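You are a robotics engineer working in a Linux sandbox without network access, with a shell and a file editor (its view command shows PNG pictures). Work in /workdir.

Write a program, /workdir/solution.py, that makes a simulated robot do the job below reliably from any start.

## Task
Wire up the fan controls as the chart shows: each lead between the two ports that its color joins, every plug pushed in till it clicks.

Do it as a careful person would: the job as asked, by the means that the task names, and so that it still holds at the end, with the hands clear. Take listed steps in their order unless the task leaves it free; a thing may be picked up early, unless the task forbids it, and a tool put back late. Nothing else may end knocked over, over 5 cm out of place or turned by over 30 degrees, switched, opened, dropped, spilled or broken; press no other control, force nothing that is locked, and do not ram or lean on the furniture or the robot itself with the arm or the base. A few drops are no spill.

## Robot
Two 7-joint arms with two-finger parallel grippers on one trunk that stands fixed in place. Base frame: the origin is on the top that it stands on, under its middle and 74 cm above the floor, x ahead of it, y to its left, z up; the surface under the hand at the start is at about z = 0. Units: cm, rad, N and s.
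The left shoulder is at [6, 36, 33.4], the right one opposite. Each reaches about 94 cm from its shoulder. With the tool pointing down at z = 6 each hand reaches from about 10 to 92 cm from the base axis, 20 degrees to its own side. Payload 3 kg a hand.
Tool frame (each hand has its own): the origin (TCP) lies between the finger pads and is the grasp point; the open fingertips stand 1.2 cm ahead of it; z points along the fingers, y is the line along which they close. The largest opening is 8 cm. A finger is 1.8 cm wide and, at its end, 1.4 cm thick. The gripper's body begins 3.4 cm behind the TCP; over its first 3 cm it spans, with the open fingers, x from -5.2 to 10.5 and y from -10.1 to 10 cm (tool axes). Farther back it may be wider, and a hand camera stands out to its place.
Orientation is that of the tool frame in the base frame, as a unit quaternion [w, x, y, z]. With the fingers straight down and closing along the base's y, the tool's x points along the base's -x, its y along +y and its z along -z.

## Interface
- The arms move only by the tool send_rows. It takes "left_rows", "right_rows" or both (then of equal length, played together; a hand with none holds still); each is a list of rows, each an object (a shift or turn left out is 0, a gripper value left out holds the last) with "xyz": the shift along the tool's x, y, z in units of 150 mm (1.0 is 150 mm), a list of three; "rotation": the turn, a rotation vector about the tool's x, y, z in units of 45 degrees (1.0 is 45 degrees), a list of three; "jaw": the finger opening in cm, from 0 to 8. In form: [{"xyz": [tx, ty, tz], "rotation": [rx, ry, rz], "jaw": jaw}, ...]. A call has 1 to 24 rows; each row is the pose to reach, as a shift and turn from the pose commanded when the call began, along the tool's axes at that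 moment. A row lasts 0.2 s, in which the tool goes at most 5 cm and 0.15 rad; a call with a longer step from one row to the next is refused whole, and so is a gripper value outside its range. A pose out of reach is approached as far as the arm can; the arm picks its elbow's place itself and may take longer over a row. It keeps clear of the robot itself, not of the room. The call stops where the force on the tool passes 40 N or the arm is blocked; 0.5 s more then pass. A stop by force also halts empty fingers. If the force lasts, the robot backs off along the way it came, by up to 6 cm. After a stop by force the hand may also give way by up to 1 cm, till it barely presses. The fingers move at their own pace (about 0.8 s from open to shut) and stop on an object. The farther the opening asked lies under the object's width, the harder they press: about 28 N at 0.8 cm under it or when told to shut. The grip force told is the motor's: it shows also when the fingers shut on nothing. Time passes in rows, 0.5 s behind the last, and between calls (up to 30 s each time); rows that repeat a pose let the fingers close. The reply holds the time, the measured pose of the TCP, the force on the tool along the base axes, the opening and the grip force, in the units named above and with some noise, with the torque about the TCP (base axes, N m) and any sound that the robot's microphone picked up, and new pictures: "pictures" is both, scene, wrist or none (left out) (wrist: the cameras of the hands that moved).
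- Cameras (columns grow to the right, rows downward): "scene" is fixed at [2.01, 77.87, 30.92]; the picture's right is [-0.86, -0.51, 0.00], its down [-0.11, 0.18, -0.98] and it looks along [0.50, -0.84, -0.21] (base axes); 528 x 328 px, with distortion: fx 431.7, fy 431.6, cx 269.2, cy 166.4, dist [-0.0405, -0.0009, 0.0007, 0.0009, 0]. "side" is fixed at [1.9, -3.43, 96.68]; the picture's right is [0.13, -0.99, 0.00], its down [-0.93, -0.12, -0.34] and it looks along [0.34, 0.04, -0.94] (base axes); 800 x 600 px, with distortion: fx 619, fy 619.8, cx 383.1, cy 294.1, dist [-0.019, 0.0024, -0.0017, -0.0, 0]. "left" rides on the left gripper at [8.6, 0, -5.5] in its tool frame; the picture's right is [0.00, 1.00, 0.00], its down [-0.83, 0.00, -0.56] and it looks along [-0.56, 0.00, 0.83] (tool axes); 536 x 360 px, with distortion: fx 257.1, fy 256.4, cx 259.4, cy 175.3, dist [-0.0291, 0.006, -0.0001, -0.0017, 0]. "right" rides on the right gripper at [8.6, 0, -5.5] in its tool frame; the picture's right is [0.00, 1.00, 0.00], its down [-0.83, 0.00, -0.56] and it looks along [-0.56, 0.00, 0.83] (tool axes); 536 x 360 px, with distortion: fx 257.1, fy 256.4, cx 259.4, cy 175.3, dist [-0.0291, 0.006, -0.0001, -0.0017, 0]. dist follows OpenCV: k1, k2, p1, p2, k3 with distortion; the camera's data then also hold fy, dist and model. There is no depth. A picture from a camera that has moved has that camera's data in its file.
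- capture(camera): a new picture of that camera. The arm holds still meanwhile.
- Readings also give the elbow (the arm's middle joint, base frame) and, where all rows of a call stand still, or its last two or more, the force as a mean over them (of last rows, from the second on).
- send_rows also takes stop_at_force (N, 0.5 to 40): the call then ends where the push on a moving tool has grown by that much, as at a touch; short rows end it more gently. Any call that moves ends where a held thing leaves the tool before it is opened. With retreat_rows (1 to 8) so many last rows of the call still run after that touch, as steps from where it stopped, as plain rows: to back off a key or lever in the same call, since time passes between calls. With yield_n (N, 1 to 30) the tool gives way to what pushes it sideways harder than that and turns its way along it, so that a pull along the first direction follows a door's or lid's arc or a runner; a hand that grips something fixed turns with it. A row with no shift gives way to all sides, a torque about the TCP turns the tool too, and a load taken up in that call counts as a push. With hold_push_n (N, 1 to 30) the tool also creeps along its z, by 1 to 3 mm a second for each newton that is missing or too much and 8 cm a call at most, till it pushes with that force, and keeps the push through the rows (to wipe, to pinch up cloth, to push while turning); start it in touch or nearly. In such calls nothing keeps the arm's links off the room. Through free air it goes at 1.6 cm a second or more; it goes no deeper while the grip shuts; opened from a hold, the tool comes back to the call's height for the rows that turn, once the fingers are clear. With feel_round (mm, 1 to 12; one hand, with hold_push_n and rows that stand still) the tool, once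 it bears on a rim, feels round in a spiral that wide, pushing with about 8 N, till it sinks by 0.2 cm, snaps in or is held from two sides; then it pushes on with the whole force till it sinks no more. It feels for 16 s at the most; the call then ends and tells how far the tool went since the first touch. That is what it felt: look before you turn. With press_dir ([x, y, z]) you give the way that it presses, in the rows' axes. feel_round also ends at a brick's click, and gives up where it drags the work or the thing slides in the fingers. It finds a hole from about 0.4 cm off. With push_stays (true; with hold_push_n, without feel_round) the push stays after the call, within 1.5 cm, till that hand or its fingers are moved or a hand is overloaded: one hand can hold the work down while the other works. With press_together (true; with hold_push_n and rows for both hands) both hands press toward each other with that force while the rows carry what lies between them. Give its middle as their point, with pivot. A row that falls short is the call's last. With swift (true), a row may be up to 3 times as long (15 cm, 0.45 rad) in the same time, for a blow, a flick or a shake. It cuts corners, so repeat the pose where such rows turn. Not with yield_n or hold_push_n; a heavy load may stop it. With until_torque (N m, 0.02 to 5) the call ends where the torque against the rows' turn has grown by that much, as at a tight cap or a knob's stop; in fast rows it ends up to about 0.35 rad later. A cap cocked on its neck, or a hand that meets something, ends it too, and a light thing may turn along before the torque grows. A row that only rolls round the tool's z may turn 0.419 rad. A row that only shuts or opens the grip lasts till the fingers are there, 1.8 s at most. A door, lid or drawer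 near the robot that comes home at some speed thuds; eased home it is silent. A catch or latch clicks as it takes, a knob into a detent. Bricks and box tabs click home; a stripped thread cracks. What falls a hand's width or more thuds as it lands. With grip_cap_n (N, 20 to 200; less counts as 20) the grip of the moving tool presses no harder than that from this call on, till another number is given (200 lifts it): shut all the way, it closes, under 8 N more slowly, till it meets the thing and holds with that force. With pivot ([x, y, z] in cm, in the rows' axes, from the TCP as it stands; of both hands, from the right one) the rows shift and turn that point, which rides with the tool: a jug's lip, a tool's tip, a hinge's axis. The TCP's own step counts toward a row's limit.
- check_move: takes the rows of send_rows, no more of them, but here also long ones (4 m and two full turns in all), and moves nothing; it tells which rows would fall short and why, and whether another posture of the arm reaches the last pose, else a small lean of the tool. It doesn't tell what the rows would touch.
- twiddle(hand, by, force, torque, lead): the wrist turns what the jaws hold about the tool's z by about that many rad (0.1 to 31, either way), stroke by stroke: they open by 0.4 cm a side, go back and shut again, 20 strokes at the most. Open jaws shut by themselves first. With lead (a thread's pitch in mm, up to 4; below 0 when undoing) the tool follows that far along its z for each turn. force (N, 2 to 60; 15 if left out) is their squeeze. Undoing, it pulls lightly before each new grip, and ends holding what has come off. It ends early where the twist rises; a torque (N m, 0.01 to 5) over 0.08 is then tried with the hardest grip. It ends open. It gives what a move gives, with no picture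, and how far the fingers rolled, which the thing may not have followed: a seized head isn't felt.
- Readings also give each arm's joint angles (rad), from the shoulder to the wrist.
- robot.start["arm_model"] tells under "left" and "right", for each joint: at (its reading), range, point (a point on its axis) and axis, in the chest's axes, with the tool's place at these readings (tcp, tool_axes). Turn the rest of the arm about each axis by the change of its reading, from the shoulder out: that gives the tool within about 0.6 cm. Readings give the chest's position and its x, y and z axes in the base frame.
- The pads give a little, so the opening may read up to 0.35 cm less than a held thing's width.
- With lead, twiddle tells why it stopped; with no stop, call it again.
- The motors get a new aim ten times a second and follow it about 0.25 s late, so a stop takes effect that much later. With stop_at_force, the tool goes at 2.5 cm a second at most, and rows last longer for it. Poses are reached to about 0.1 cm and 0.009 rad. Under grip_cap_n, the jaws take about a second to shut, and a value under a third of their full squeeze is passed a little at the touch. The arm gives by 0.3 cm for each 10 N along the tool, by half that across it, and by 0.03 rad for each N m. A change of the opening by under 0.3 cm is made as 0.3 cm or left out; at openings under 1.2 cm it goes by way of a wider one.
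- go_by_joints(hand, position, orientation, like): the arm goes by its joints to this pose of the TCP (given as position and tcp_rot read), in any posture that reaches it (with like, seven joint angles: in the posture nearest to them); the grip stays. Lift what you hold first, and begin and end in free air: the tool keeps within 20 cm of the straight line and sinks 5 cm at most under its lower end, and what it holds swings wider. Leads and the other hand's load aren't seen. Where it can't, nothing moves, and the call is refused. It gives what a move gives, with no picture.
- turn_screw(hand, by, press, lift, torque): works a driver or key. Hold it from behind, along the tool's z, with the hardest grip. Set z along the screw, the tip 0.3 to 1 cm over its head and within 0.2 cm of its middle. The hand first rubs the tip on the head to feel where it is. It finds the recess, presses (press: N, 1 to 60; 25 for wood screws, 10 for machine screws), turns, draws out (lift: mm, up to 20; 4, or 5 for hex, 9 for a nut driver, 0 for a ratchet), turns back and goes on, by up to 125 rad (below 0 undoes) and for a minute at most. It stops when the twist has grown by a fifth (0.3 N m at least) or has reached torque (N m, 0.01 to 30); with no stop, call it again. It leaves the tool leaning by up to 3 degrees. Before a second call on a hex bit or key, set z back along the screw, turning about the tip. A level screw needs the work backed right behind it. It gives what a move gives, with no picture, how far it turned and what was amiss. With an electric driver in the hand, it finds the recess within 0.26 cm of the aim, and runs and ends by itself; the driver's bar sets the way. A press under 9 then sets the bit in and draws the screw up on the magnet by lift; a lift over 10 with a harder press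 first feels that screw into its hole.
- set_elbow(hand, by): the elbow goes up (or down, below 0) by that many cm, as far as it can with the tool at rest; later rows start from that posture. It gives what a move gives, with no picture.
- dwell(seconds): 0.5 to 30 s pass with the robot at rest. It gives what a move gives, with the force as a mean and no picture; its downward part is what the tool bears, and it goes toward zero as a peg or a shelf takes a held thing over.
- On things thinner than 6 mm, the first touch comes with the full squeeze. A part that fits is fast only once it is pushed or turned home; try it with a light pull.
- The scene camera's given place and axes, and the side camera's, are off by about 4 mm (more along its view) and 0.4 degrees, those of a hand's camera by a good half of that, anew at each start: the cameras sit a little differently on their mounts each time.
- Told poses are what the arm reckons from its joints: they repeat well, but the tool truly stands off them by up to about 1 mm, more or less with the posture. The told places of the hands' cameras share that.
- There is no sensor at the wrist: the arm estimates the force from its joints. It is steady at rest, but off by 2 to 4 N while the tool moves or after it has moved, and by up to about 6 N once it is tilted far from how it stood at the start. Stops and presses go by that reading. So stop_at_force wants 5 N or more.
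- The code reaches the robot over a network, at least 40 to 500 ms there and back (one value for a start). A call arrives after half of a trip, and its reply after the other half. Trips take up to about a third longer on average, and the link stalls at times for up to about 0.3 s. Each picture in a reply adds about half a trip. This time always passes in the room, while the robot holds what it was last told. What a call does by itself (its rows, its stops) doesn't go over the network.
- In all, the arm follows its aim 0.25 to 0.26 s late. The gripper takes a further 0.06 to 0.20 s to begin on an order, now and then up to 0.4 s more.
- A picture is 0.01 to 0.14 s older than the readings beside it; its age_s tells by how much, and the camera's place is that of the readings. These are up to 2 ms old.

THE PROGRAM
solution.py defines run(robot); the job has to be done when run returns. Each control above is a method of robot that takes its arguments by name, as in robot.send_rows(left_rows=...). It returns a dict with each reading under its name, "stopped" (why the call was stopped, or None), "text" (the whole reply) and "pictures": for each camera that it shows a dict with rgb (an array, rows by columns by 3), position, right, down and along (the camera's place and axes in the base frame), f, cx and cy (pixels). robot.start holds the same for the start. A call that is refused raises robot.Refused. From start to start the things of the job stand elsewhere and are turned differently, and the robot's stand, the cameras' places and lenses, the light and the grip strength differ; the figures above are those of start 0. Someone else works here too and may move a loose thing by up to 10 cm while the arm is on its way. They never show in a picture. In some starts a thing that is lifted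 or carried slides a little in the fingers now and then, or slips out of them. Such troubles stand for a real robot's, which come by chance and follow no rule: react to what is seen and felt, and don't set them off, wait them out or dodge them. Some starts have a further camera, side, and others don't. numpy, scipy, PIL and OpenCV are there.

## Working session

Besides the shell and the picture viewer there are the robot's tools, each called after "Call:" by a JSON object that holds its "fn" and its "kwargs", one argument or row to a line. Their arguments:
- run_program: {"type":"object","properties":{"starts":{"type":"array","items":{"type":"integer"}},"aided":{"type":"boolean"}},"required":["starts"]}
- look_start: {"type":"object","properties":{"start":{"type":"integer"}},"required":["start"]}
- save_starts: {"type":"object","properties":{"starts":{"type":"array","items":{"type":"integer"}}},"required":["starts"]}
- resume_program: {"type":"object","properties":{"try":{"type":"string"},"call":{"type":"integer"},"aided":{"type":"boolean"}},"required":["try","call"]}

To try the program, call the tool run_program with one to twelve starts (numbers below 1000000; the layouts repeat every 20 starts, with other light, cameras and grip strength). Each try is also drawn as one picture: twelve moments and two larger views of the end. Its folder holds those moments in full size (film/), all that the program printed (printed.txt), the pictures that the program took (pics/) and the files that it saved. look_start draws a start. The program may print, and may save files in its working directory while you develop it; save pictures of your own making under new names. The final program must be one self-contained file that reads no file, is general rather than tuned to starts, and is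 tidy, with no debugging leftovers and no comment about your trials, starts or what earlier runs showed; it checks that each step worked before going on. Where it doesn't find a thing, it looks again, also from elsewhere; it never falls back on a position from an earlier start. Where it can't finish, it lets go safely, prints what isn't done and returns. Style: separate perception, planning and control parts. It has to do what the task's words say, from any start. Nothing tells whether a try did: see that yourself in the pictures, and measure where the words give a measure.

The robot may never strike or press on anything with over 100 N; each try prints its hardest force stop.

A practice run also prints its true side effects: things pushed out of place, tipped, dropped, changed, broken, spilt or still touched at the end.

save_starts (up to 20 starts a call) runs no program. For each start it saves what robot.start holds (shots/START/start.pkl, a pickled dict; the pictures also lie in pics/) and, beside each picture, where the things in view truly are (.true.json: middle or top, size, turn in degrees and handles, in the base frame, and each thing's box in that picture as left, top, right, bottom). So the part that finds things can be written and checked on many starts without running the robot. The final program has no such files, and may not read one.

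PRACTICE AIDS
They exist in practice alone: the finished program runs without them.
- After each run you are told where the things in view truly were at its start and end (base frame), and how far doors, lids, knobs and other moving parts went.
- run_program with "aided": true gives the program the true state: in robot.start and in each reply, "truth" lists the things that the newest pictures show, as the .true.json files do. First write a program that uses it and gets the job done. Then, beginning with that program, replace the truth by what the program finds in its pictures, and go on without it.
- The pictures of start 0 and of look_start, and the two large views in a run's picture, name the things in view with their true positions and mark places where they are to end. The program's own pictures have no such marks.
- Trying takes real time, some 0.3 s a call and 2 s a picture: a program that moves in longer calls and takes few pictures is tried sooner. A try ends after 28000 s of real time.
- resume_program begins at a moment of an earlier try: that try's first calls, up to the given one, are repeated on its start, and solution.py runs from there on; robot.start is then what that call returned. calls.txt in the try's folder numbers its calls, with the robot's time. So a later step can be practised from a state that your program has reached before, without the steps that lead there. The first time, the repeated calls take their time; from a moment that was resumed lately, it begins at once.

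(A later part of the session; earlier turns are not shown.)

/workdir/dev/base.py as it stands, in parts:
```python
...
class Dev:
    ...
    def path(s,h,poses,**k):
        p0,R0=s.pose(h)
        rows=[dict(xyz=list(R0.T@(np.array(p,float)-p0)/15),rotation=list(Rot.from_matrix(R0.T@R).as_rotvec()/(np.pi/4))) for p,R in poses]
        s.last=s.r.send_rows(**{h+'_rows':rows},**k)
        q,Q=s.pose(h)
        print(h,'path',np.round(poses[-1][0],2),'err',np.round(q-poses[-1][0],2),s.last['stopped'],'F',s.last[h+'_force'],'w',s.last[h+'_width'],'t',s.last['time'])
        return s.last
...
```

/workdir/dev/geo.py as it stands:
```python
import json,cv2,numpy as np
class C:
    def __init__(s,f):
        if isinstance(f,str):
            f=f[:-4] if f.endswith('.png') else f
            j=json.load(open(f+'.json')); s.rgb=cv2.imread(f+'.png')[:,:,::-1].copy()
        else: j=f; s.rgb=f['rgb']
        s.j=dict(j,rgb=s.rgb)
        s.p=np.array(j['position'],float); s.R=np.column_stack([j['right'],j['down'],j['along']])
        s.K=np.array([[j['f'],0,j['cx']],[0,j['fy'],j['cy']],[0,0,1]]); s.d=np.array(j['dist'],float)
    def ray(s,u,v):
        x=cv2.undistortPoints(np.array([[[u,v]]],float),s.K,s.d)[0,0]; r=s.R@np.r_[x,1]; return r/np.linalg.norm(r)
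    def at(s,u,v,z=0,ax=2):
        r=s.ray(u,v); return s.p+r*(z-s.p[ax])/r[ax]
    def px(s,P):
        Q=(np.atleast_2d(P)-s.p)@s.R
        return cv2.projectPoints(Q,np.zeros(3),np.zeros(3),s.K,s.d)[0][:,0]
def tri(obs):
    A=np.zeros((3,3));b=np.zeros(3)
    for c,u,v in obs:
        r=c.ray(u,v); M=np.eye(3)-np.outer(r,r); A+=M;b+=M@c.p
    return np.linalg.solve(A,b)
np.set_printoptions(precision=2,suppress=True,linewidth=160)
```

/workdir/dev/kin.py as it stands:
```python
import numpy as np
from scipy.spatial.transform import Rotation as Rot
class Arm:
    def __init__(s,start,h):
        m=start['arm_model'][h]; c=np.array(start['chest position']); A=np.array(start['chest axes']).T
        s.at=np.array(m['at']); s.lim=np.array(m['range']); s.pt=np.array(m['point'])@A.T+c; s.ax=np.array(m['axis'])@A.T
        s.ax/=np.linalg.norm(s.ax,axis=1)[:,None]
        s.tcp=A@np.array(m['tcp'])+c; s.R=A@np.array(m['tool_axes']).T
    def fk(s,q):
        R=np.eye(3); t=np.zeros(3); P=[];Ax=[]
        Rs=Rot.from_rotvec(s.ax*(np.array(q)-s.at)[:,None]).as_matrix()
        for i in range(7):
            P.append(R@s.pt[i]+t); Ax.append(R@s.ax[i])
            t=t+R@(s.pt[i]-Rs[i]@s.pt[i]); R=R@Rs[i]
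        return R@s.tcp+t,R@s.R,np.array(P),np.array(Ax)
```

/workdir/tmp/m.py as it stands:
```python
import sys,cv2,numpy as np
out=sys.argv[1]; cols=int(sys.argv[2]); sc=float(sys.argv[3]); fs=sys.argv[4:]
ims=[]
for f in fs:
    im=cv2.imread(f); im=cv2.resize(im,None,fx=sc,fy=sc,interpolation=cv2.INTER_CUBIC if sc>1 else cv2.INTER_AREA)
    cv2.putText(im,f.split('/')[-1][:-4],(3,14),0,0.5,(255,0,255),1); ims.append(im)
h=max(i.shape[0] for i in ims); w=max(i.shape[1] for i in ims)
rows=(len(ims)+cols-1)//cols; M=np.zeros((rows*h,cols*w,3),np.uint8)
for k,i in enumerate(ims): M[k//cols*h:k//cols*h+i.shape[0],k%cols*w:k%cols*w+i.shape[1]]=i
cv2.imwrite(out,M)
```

View /workdir/start0/pics/000_side.png

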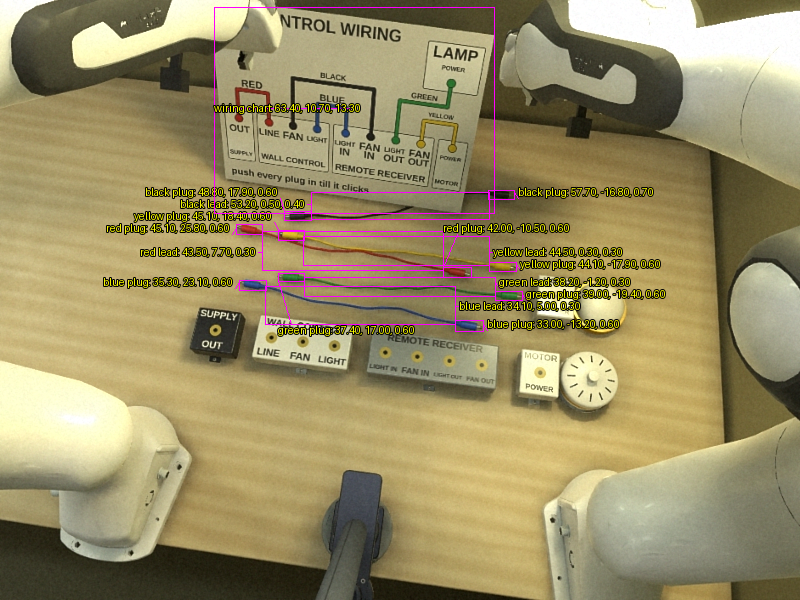

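```bash
cd /workdir; python tmp/m.py tmp/a.png 2 1.5 runs/009_start0/pics/005_left.png runs/009_start0/pics/007_left.png runs/009_start0/pics/010_left.png runs/009_start0/pics/012_left.png
```

```text
(no output)
```

View /workdir/tmp/a.png

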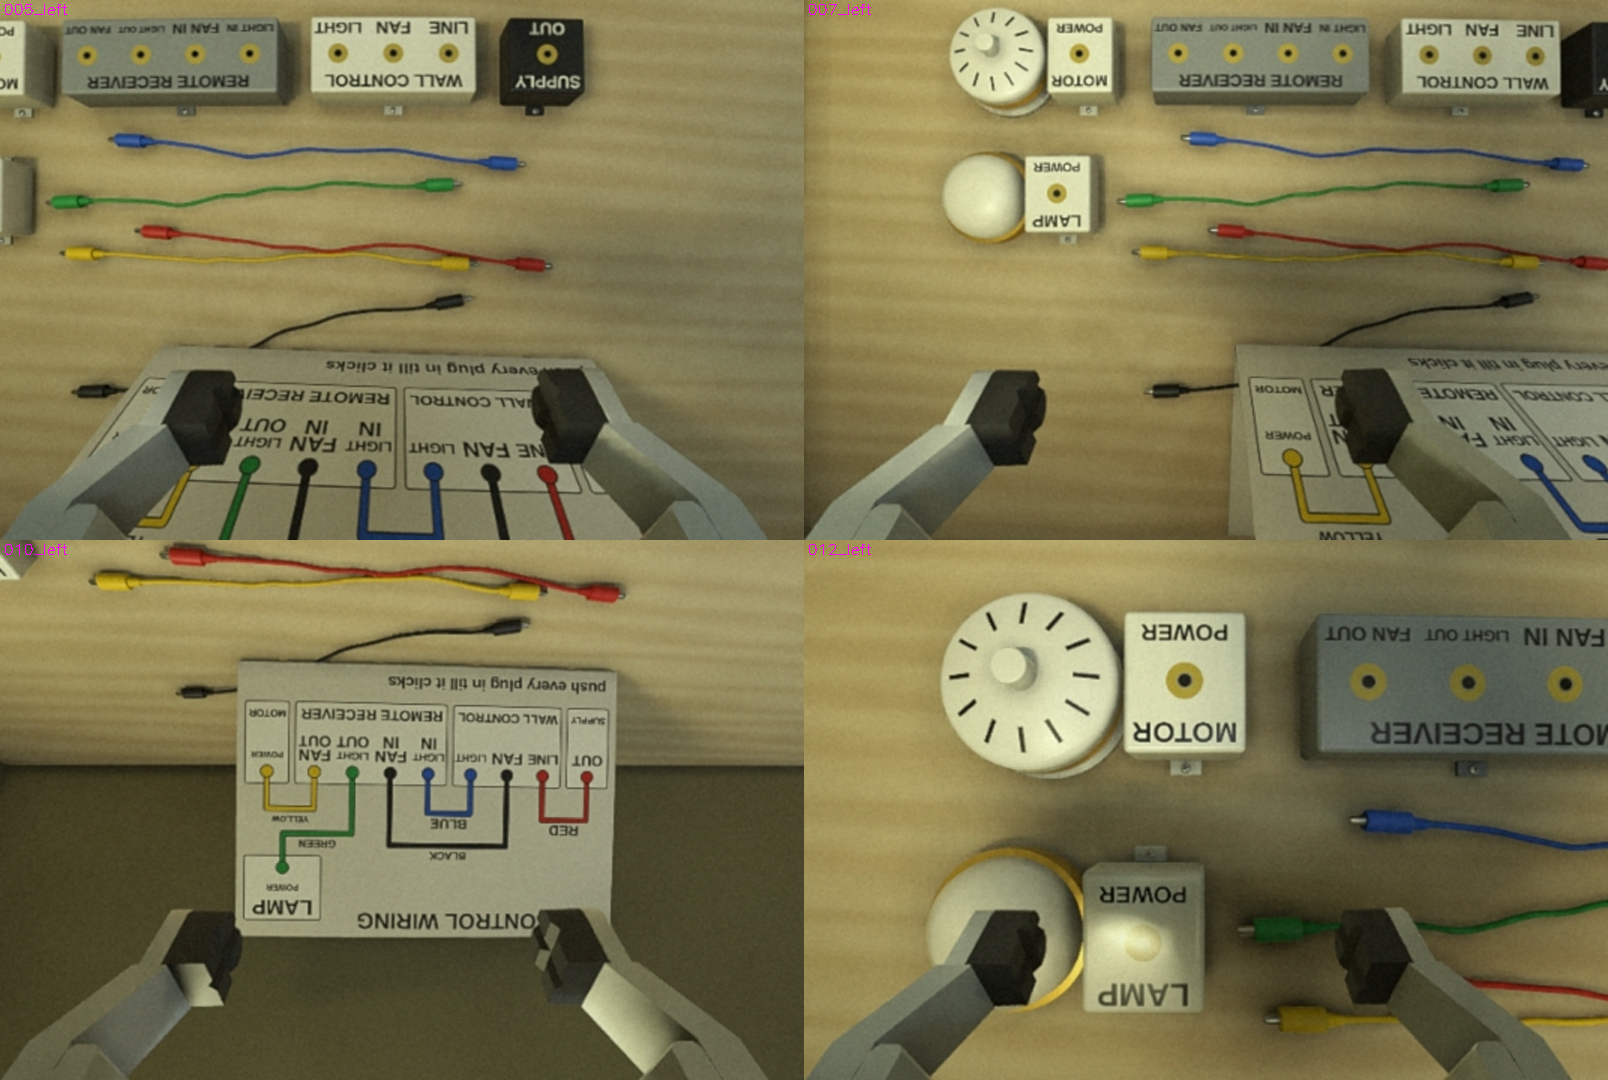

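```bash
cd /workdir; python tmp/m.py tmp/a.png 2 1.5 runs/009_start0/pics/014_left.png runs/009_start0/pics/017_left.png runs/009_start0/pics/021_left.png runs/009_start0/pics/024_left.png runs/009_start0/pics/028_left.png runs/009_start0/pics/030_left.png
```

```text
(no output)
```

View /workdir/tmp/a.png

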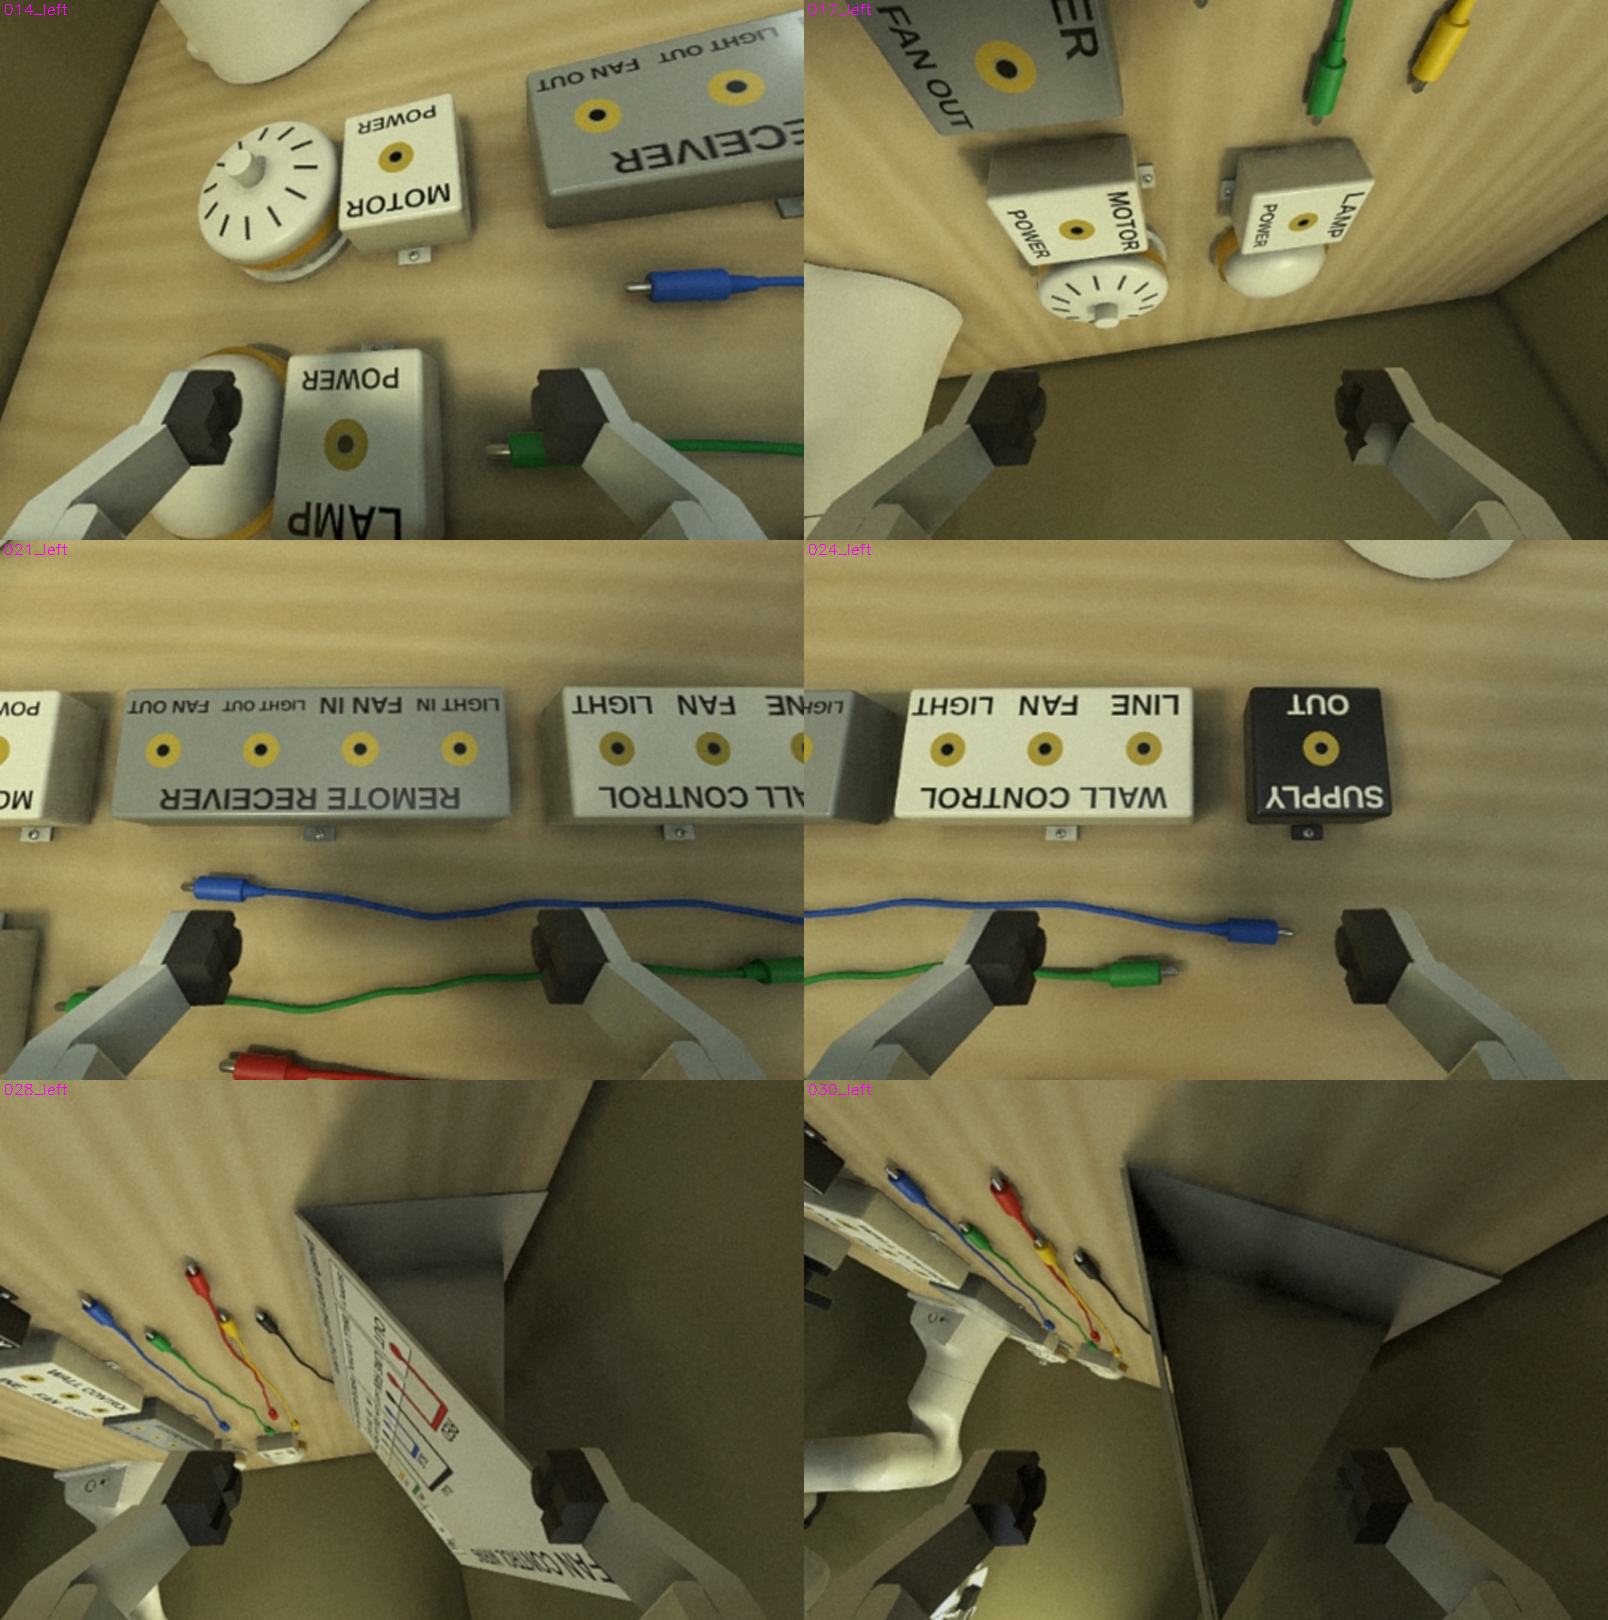

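```bash
cd /workdir; cat > tmp/t.py <<'E'
import sys; sys.path.insert(0,'dev')
from geo import *
P='runs/009_start0/pics/%03d_left'
off={5:(0,0),7:(804,0),10:(0,540),12:(804,540),14:(0,0),17:(804,0),21:(0,540),24:(804,540),28:(0,1080),30:(804,1080)}
cs={k:C(P%k) for k in off}
def T(name,*o):
    obs=[(cs[k],(u-off[k][0]+.5)/1.5-.5,(v-off[k][1]+.5)/1.5-.5) for k,u,v in o]
    X=tri(obs); print(name,X,[np.round(np.linalg.norm(c.px(X)[0]-[u,v]),1) for c,u,v in obs])
T('knob top',(7,985,41),(12,1010,665),(14,240,159),(17,1106,320))
T('motor port',(7,1079,54),(12,1184,681),(14,396,157),(17,1077,230))
T('lamp port',(7,1057,193),(14,346,444),(17,1303,222))
T('fanout',(7,1178,54),(12,1368,682),(14,598,115),(17,1007,68),(21,163,750),(5,87,56))
T('lightin',(7,1342,54),(21,460,749),(5,249,54))
T('light',(7,1429,55),(21,617,748),(24,947,749),(5,338,53))
T('out',(24,1321,748),(5,547,54))
T('chart bl',(5,594,360),(10,617,673),(28,298,1212),(30,1127,1163))
T('chart br',(5,163,346),(7,1237,346),(10,239,660))
T('drum slot',(12,1086,676),(14,305,166),(7,1029,51))
T('drum slot2',(12,958,679),(14,213,176),(7,958,51))
def A(name,k,u,v,z=0,ax=2): print(name,cs[k].at((u-off[k][0]+.5)/1.5-.5,(v-off[k][1]+.5)/1.5-.5,z,ax))
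A('top r',10,236,937,26.3); A('top l',10,611,937,26.3)
A('base rear',28,548,1192,0.1); A('base rear',30,1503,1280,0.1)
for n,u,v in [('wall',900,688),('wall',1192,688),('wall',895,817),('wall',1192,817),('sup',1250,688),('sup',1381,688),('sup',1255,816),('sup',1391,816)]: A(n,24,u,v,3.5)
for n,u,v in [('rec',126,690),('rec',506,688),('rec',112,817),('rec',511,817)]: A(n,21,u,v,3.5)
for n,u,v in [('mot',1125,613),('mot',1245,613),('mot',1125,752),('mot',1245,752),('lamp',1084,872),('lamp',1204,866),('lamp',1084,1011),('lamp',1204,1011)]: A(n,12,u,v,3.5)
for k,u,v in [(12,926,932),(12,1084,932),(7,943,197),(7,1024,197),(17,1275,297)]: print(k,cs[k].p,cs[k].ray((u-off[k][0]+.5)/1.5-.5,(v-off[k][1]+.5)/1.5-.5))
E
python tmp/t.py; cat shots/0/pics/000_side.true.json | head -c 1500
```

```text
knob top [ 25.73 -32.1    5.17] [np.float64(0.7), np.float64(1.2), np.float64(2.8), np.float64(1.0)]
motor port [ 25.82 -24.54   3.1 ] [np.float64(0.7), np.float64(0.6), np.float64(1.2), np.float64(0.7)]
lamp port [ 38.67 -26.56   3.06] [np.float64(0.3), np.float64(0.6), np.float64(0.4)]
fanout [ 25.88 -15.48   3.21] [np.float64(1.0), np.float64(0.4), np.float64(1.5), np.float64(2.0), np.float64(1.2), np.float64(0.2)]
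lightin [25.92 -0.51  3.24] [np.float64(0.3), np.float64(0.7), np.float64(0.1)]
light [25.9   7.51  3.32] [np.float64(0.6), np.float64(0.1), np.float64(1.4), np.float64(0.4)]
out [25.78 26.6   3.11] [np.float64(0.3), np.float64(0.2)]
chart bl [54.56 32.18  0.25] [np.float64(1.1), np.float64(1.5), np.float64(1.0), np.float64(2.3)]
chart br [53.09 -9.97  0.27] [np.float64(0.3), np.float64(1.3), np.float64(1.1)]
drum slot [ 26.   -28.94   4.1 ] [np.float64(2.0), np.float64(1.4), np.float64(2.0)]
drum slot2 [ 26.26 -34.4    4.93] [np.float64(2.5), np.float64(6.0), np.float64(2.5)]
top r [ 69.27 -11.14  26.3 ]
top l [70.49 32.05 26.3 ]
base rear [73.41 31.48  0.1 ]
base rear [73.39 31.55  0.1 ]
wall [22.5   4.66  3.5 ]
wall [22.63 19.94  3.5 ]
wall [29.35  5.35  3.5 ]
wall [29.4  19.91  3.5 ]
sup [22.63 22.95  3.5 ]
sup [22.61 29.84  3.5 ]
sup [29.36 22.98  3.5 ]
sup [29.39 29.68  3.5 ]
rec [ 22.65 -17.69   3.5 ]
rec [22.71  1.98  3.5 ]
rec [ 29.33 -17.58   3.5 ]
rec [29.41  1.83  3.5 ]
mot [ 22.68 -27.38   3.5 ]
mot [ 22.66 -21.59   3.5 ]
mot [ 29.41 -27.35   3.5 ]
mot [ 29.4  -21.61   3.5 ]
lamp [ 35.17 -29.3    3.5 ]
lamp [ 34.87 -23.57   3.5 ]
lamp [ 41.88 -29.31   3.5 ]
lamp [ 41.87 -23.55   3.5 ]
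12 [ 31.95 -24.12  21.91] [ 0.26 -0.55 -0.79]
12 [ 31.95 -24.12  21.91] [ 0.3  -0.26 -0.92]
7 [ 44.98 -14.03  38.03] [-0.14 -0.54 -0.83]
7 [ 44.98 -14.03  38.03] [-0.15 -0.4  -0.9 ]
17 [29.97 -8.07 15.87] [ 0.27 -0.88 -0.39]
{"time_s": 0.0, "things": [{"name": "blue lead", "centre": [34.1, 5.0, 0.3], "corners": [[33.1, -11.1, 0.6], [33.1, -11.1, 0.6], [35.2, 21.0, 0.6], [35.2, 21.0, 0.6]], "top_z": 0.7, "box": [265, 286, 455, 324]}, {"name": "blue plug", "centre": [35.3, 23.1, 0.6], "size": [1.3, 1.3, 4.6], "yaw": 176.0, "tilt": 90, "foot_top_z": [-0.1, 1.4], "box": [239, 280, 266, 290]}, {"name": "blue plug", "centre": [33.0, -13.2, 0.6], "size": [1.3, 1.3, 4.6], "yaw": -3.0, "tilt": 90, "foot_top_z": [-0.1, 1.4], "box": [455, 320, 483, 331]}, {"name": "green lead", "centre": [38.2, -1.2, 0.3], "corners": [[37.5, 14.9, 0.6], [38.9, -17.3, 0.6], [38.9, -17.3, 0.6], [37.5, 14.9, 0.6]], "top_z": 0.7, "box": [304, 277, 495, 296]}, {"name": "green plug", "centre": [37.4, 17.0, 0.6], "size": [1.3, 1.3, 4.6], "yaw": -178.0, "tilt": 90, "foot_top_z": [-0.1, 1.4], "box": [278, 273, 304, 281]}, {"name": "green plug", "centre": [39.0, -19.4, 0.6], "size": [1.3, 1.3, 4.6], "yaw": 3.0, "tilt": 90, "foot_top_z": [-0.1, 1.4], "box": [495, 291, 522, 300]}, {"name": "red lead", "centre": [43.5, 7.7, 0.3], "corners": [[42.2, -8.4, 0.6], [42.2, -8.4, 0.6], [44.9, 23.7, 0.6], [44.9, 23.7, 0.6]], "top_z": 0.7, "box": [262, 231, 443, 270]}, {"name": "red plug", "centre": [45.1, 25.8, 0.6], "size": [1.3, 1.3, 4.6], "yaw": 174.0, "tilt": 90, "foot_top_z": [-0.1, 1.4], "box": [236, 224, 262, 234]}, {"name": "red plug", "centre": [42.0, -10.5, 0.6], "size": [1.3, 1.3, 4.6], "yaw": -4.0, "tilt": 90, "foot_top_z": [-0.1, 1
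```

```bash
cd /workdir; cat > tmp/t.py <<'E'
import sys,os,json; sys.path.insert(0,'dev')
from geo import *
ims=[]
for s in range(20):
    f=f'shots/{s}/pics/000_side'
    if not os.path.exists(f+'.png'): print(s,'no side'); f=None; ims.append(np.zeros((252,532,3),np.uint8)); continue
    c=C(f)
    X,Y=np.meshgrid(np.linspace(62,20,252),np.linspace(40,-42,532),indexing='ij')
    uv=c.px(np.c_[X.ravel(),Y.ravel(),np.full(X.size,0.5)]).reshape(252,532,2).astype(np.float32)
    im=cv2.remap(c.rgb[:,:,::-1],uv[...,0],uv[...,1],cv2.INTER_CUBIC).copy(); cv2.putText(im,str(s),(3,18),0,0.6,(255,0,255),2); ims.append(im)
ims=[i for i in ims if i.any()]
while len(ims)%3: ims.append(np.zeros_like(ims[0]))
cv2.imwrite('tmp/a.png',np.vstack([np.hstack(ims[i:i+3]) for i in range(0,len(ims),3)]))
E
python tmp/t.py
```

```text
(no output)
```

View /workdir/tmp/a.png

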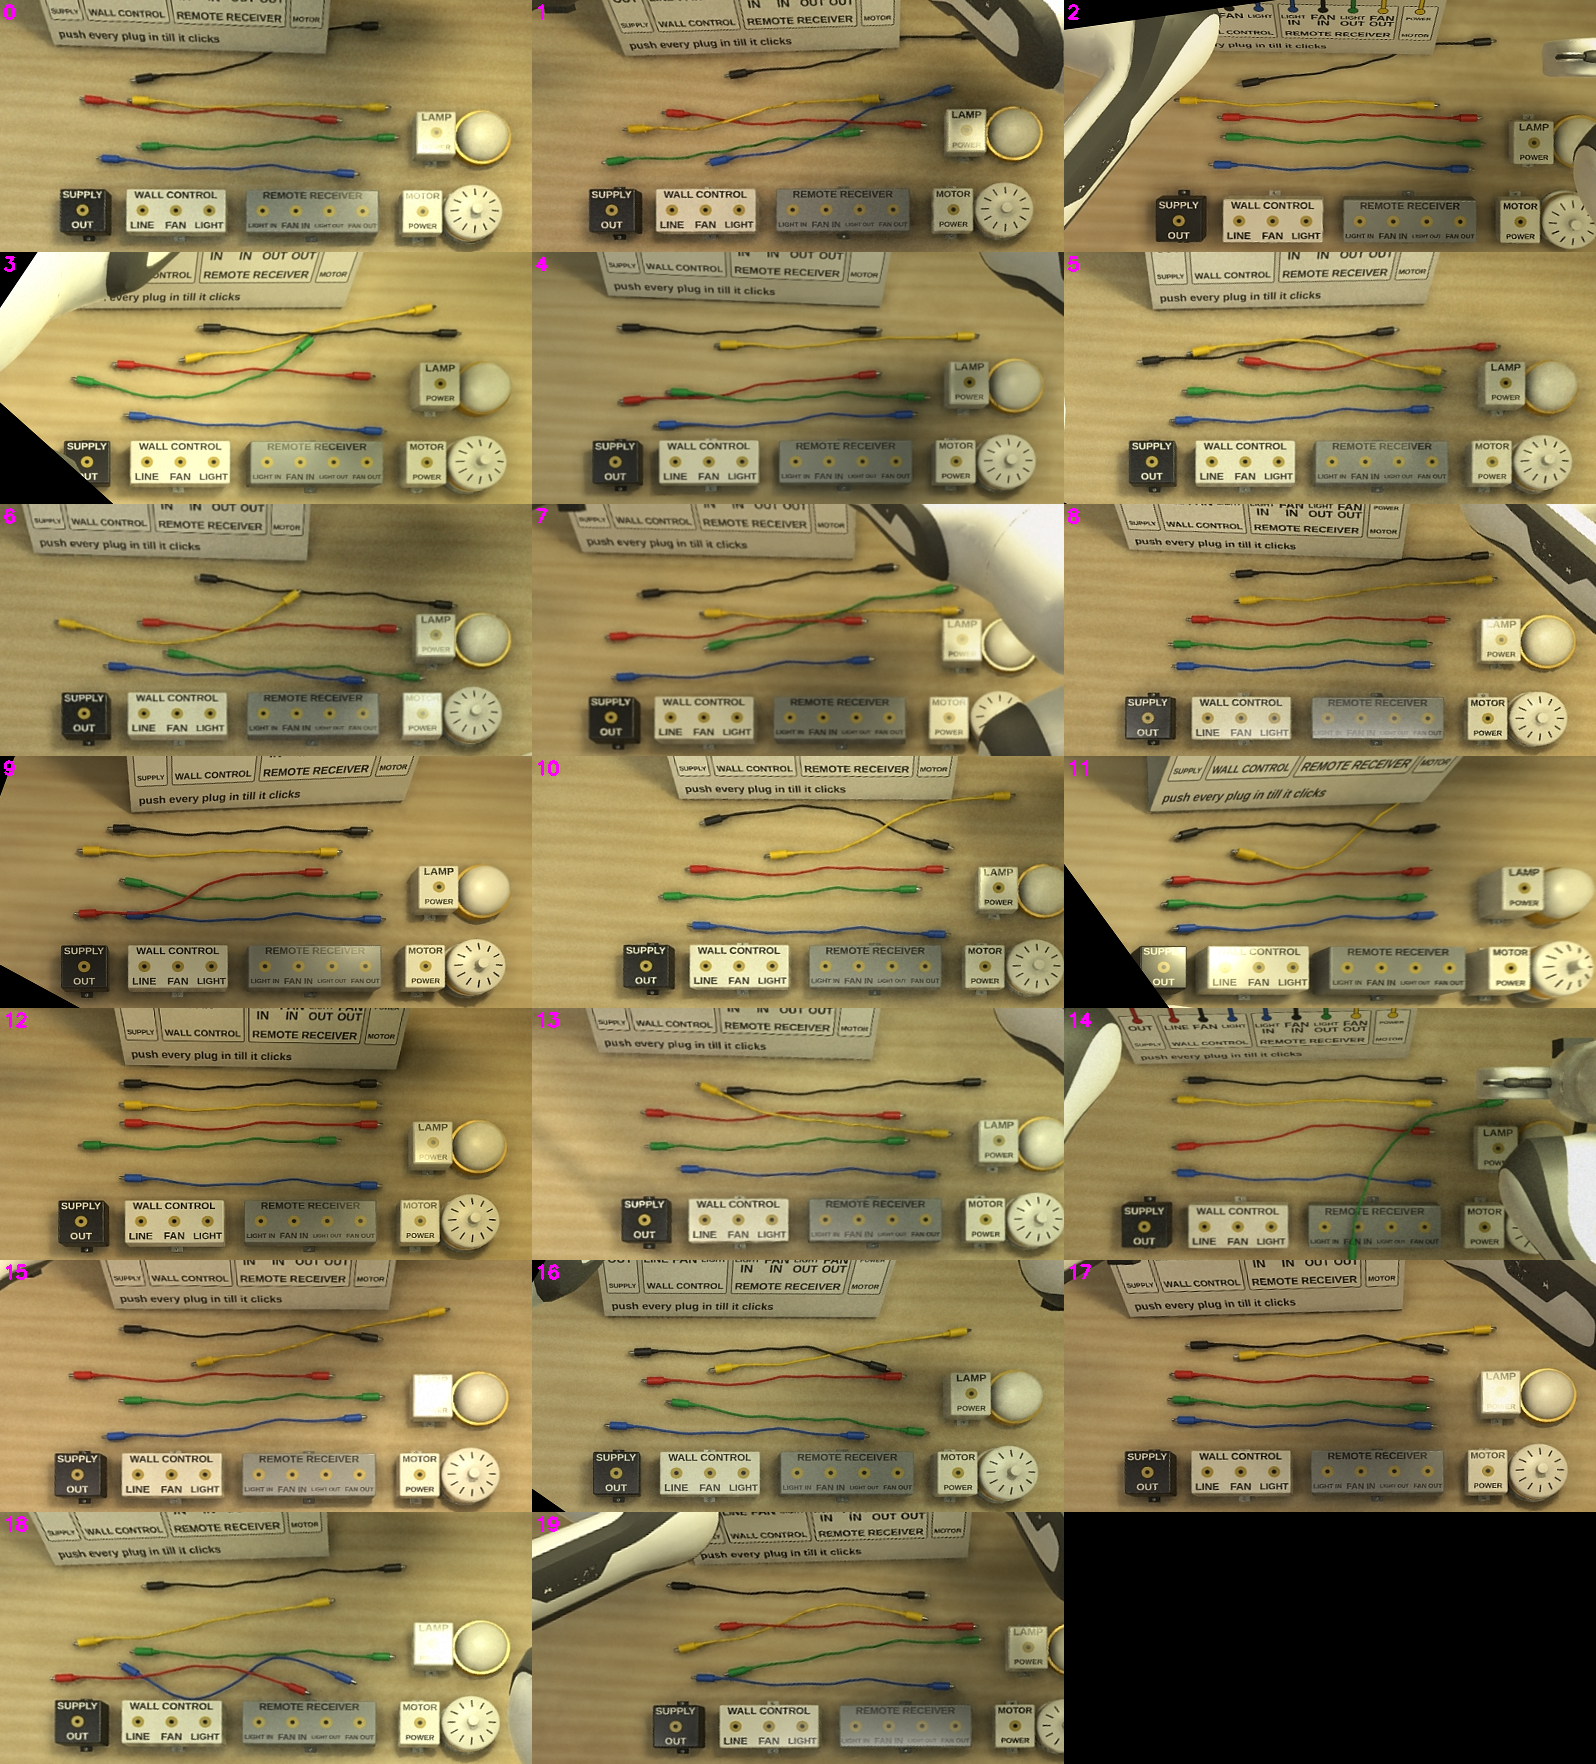

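```bash
cd /workdir; cat > tmp/t.py <<'E'
import sys,os,json,pickle; sys.path.insert(0,'dev')
from geo import *
from kin import *
st=pickle.load(open('shots/0/start.pkl','rb')); A=Arm(st,'left'); print(A.lim.T); print(Arm(st,'right').lim.T)
print(A.fk(np.zeros(7)))
log=json.load(open('runs/009_start0/log.json'))
def jac(q):
    p,R,P,ax=A.fk(q); return p,R,np.vstack([np.cross(ax,p-P).T/100,ax.T])
def track(q,p1,R1,gain=0,rest=None):
    q=np.array(q); p0,R0,_=jac(q); w=Rot.from_matrix(R0.T@R1).as_rotvec(); n=int(max(np.linalg.norm(p1-p0)/4,np.linalg.norm(w)/.12))+1
    for i in range(1,n+1):
        p=p0+(p1-p0)*i/n; R=R0@Rot.from_rotvec(w*i/n).as_matrix()
        for k in range(3):
            pc,Rc,J=jac(q); e=np.r_[(p-pc)/100,Rot.from_matrix(R@Rc.T).as_rotvec()]
            Ji=J.T@np.linalg.inv(J@J.T+1e-5*np.eye(6)); q=q+Ji@e
            if gain and k==0: q=q+gain*(np.eye(7)-Ji@J)@(rest-q)
    return q
for l in log:
    q=np.array(l['q']); qq=track(l['q0'],np.array(l['p']),np.array(l['R']))
    p,R,J=jac(q); n=np.linalg.svd(J)[2][-1]; n*=np.sign(n[0])
    print(q,'null dev %.2f'%((qq-q)@n),'|%.2f|'%np.linalg.norm(qq-q),'n',n, 'S' if l['stop'] else '')
E
python tmp/t.py
```

```text
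[[-2.86 -1.73 -2.86  0.1  -2.86 -0.58 -3.65]
 [ 2.86  1.73  2.86  3.04  2.86  3.12  2.08]]
[[-2.86 -1.73 -2.86  0.1  -2.86 -0.58 -3.65]
 [ 2.86  1.73  2.86  3.04  2.86  3.12  2.08]]
(array([ -2.81,  36.  , 124.09]), array([[ 1., -0., -0.],
       [ 0.,  1., -0.],
       [ 0.,  0.,  1.]]), array([[  6.  ,  36.  ,  33.38],
       [  6.  ,  36.  ,  33.38],
       [  6.  ,  36.  ,  64.98],
       [ 14.25,  36.01,  64.98],
       [  5.99,  36.  , 103.38],
       [  5.99,  36.  , 103.38],
       [ -2.81,  35.99, 114.09]]), array([[ 0.,  0., -1.],
       [-0.,  1.,  0.],
       [-0., -0., -1.],
       [-0.,  1.,  0.],
       [ 0.,  0., -1.],
       [-0.,  1.,  0.],
       [ 0.,  0., -1.]]))
[ 0.28 -0.29  0.34  2.45  0.11  0.96  0.54] null dev 0.00 |0.01| n [ 0.68  0.07 -0.66  0.01 -0.24 -0.02  0.19] 
[0.2  0.23 0.22 1.88 0.19 1.59 0.38] null dev 0.00 |0.01| n [ 0.67 -0.03 -0.72 -0.01  0.12  0.03 -0.11] 
[0.52 0.74 0.34 1.13 0.2  1.71 0.81] null dev -0.01 |0.01| n [ 0.45 -0.1  -0.74 -0.02  0.43  0.06 -0.22] 
[ 0.5  -0.61  0.42  2.73 -0.2   0.67  1.02] null dev 0.01 |0.02| n [ 0.51  0.14 -0.53 -0.02 -0.53  0.06  0.39] 
[0.63 0.9  0.49 1.36 0.13 1.28 0.96] null dev 0.00 |0.02| n [ 0.44 -0.18 -0.64 -0.01  0.53  0.04 -0.28] 
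[0.46 1.19 0.63 1.17 0.31 1.44 0.59] null dev -0.00 |0.01| n [ 0.36 -0.23 -0.62 -0.03  0.6   0.11 -0.27] 
[ 0.72  0.38  0.33  2.32 -0.64  0.02  0.03] null dev -0.01 |0.04| n [ 0.37 -0.07 -0.29  0.09  0.69 -0.09 -0.54] 
[ 0.6   0.03  0.3   2.26 -0.01  0.86  0.92] null dev 0.01 |0.02| n [ 0.71 -0.01 -0.71 -0.    0.03 -0.   -0.02] 
[0.47 0.5  0.32 2.02 0.4  1.25 0.55] null dev 0.02 |0.02| n [ 0.63 -0.09 -0.66 -0.02  0.3   0.11 -0.22] 
[0.23 0.19 0.14 2.46 0.25 1.24 0.2 ] null dev 0.00 |0.01| n [ 0.7  -0.02 -0.69 -0.01  0.12  0.03 -0.11] 
[ 0.12 -0.54  0.05  2.68  0.03  0.99  0.14] null dev 0.00 |0.00| n [ 0.63  0.02 -0.61  0.   -0.37 -0.01  0.3 ] 
[ 0.41  0.15 -0.66  2.27  0.79  0.92 -2.39] null dev 0.06 |0.06| n [ 0.68  0.08 -0.7  -0.02  0.13  0.08 -0.08] 
[ 0.23  0.64 -0.52  1.8   0.89  1.46 -2.17] null dev 0.04 |0.04| n [ 0.55  0.2  -0.67 -0.04  0.34  0.26 -0.17] 
[ 0.32 -0.46 -0.64  2.54 -0.32  0.99 -1.66] null dev 0.08 |0.08| n [ 0.62 -0.2  -0.58 -0.02 -0.37  0.1   0.3 ] 
[-0.04 -0.46 -0.36  2.74 -0.21  0.85 -0.23] null dev 0.02 |0.02| n [ 0.6  -0.1  -0.62 -0.02 -0.39  0.06  0.3 ] 
[ 0.    0.45 -0.34  2.35 -0.2   1.36 -0.25] null dev -0.03 |0.03| n [ 0.68  0.1  -0.64  0.01  0.25 -0.06 -0.24] 
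[-0.02  0.62 -0.31  2.3  -0.16  1.25 -0.25] null dev 0.01 |0.08| n [ 0.65  0.12 -0.58  0.01  0.36 -0.06 -0.31] S
[ 0.    0.42 -0.34  2.36 -0.2   1.38 -0.25] null dev 0.01 |0.01| n [ 0.68  0.1  -0.65  0.01  0.23 -0.05 -0.23] 
[ 0.    0.58 -0.33  2.23 -0.19  1.53 -0.25] null dev 0.00 |0.01| n [ 0.66  0.12 -0.63  0.01  0.27 -0.07 -0.28] 
[-0.02  0.7  -0.3   2.19 -0.17  1.45 -0.25] null dev 0.01 |0.11| n [ 0.65  0.12 -0.59  0.01  0.34 -0.07 -0.32] S
[ 0.    0.55 -0.33  2.24 -0.2   1.55 -0.25] null dev 0.00 |0.01| n [ 0.67  0.11 -0.63  0.01  0.25 -0.06 -0.27] 
[ 0.    0.7  -0.31  2.12 -0.2   1.7  -0.26] null dev 0.00 |0.01| n [ 0.65  0.13 -0.62  0.02  0.27 -0.08 -0.32] 
[-0.02  0.79 -0.29  2.08 -0.18  1.64 -0.26] null dev 0.00 |0.15| n [ 0.64  0.13 -0.59  0.02  0.32 -0.07 -0.35] S
[ 0.    0.67 -0.31  2.13 -0.21  1.71 -0.26] null dev 0.00 |0.00| n [ 0.65  0.13 -0.62  0.02  0.26 -0.08 -0.31] 
[ 0.    0.79 -0.3   2.04 -0.21  1.82 -0.27] null dev 0.00 |0.01| n [ 0.64  0.14 -0.61  0.02  0.26 -0.09 -0.35] 
[-0.01  0.87 -0.28  2.   -0.19  1.79 -0.27] null dev 0.00 |0.17| n [ 0.63  0.14 -0.59  0.02  0.3  -0.09 -0.37] S
[-0.    0.76 -0.3   2.06 -0.21  1.83 -0.27] null dev 0.00 |0.01| n [ 0.64  0.13 -0.61  0.02  0.25 -0.09 -0.35] 
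```

```bash
cd /workdir; ls runs/008_start0/pics runs/008_start0/film; python tmp/m.py tmp/a.png 2 1.5 shots/0/pics/000_scene.png shots/3/pics/000_scene.png $(ls runs/008_start0/pics/0[1-9]*_scene.png | head -2)
```

```text
runs/008_start0/film:
00_0s.png
01_8s.png
02_13s.png
03_21s.png
04_22s.png
05_27s.png
06_27s.png
07_32s.png
08_37s.png
09_43s.png
10_43s.png
11_44s.png

runs/008_start0/pics:
000_left.json
000_left.png
000_right.json
000_right.png
000_scene.json
000_scene.png
000_side.json
000_side.png
005_left.json
005_left.png
007_left.json
007_left.png
012_left.json
012_left.png
014_left.json
014_left.png
017_left.json
017_left.png
018_scene.json
018_scene.png
020_left.json
020_left.png
022_left.json
022_left.png
023_side.json
023_side.png
035_left.json
035_left.png
036_scene.json
036_scene.png
039_left.json
039_left.png
042_scene.json
042_scene.png
043_side.json
043_side.png
```

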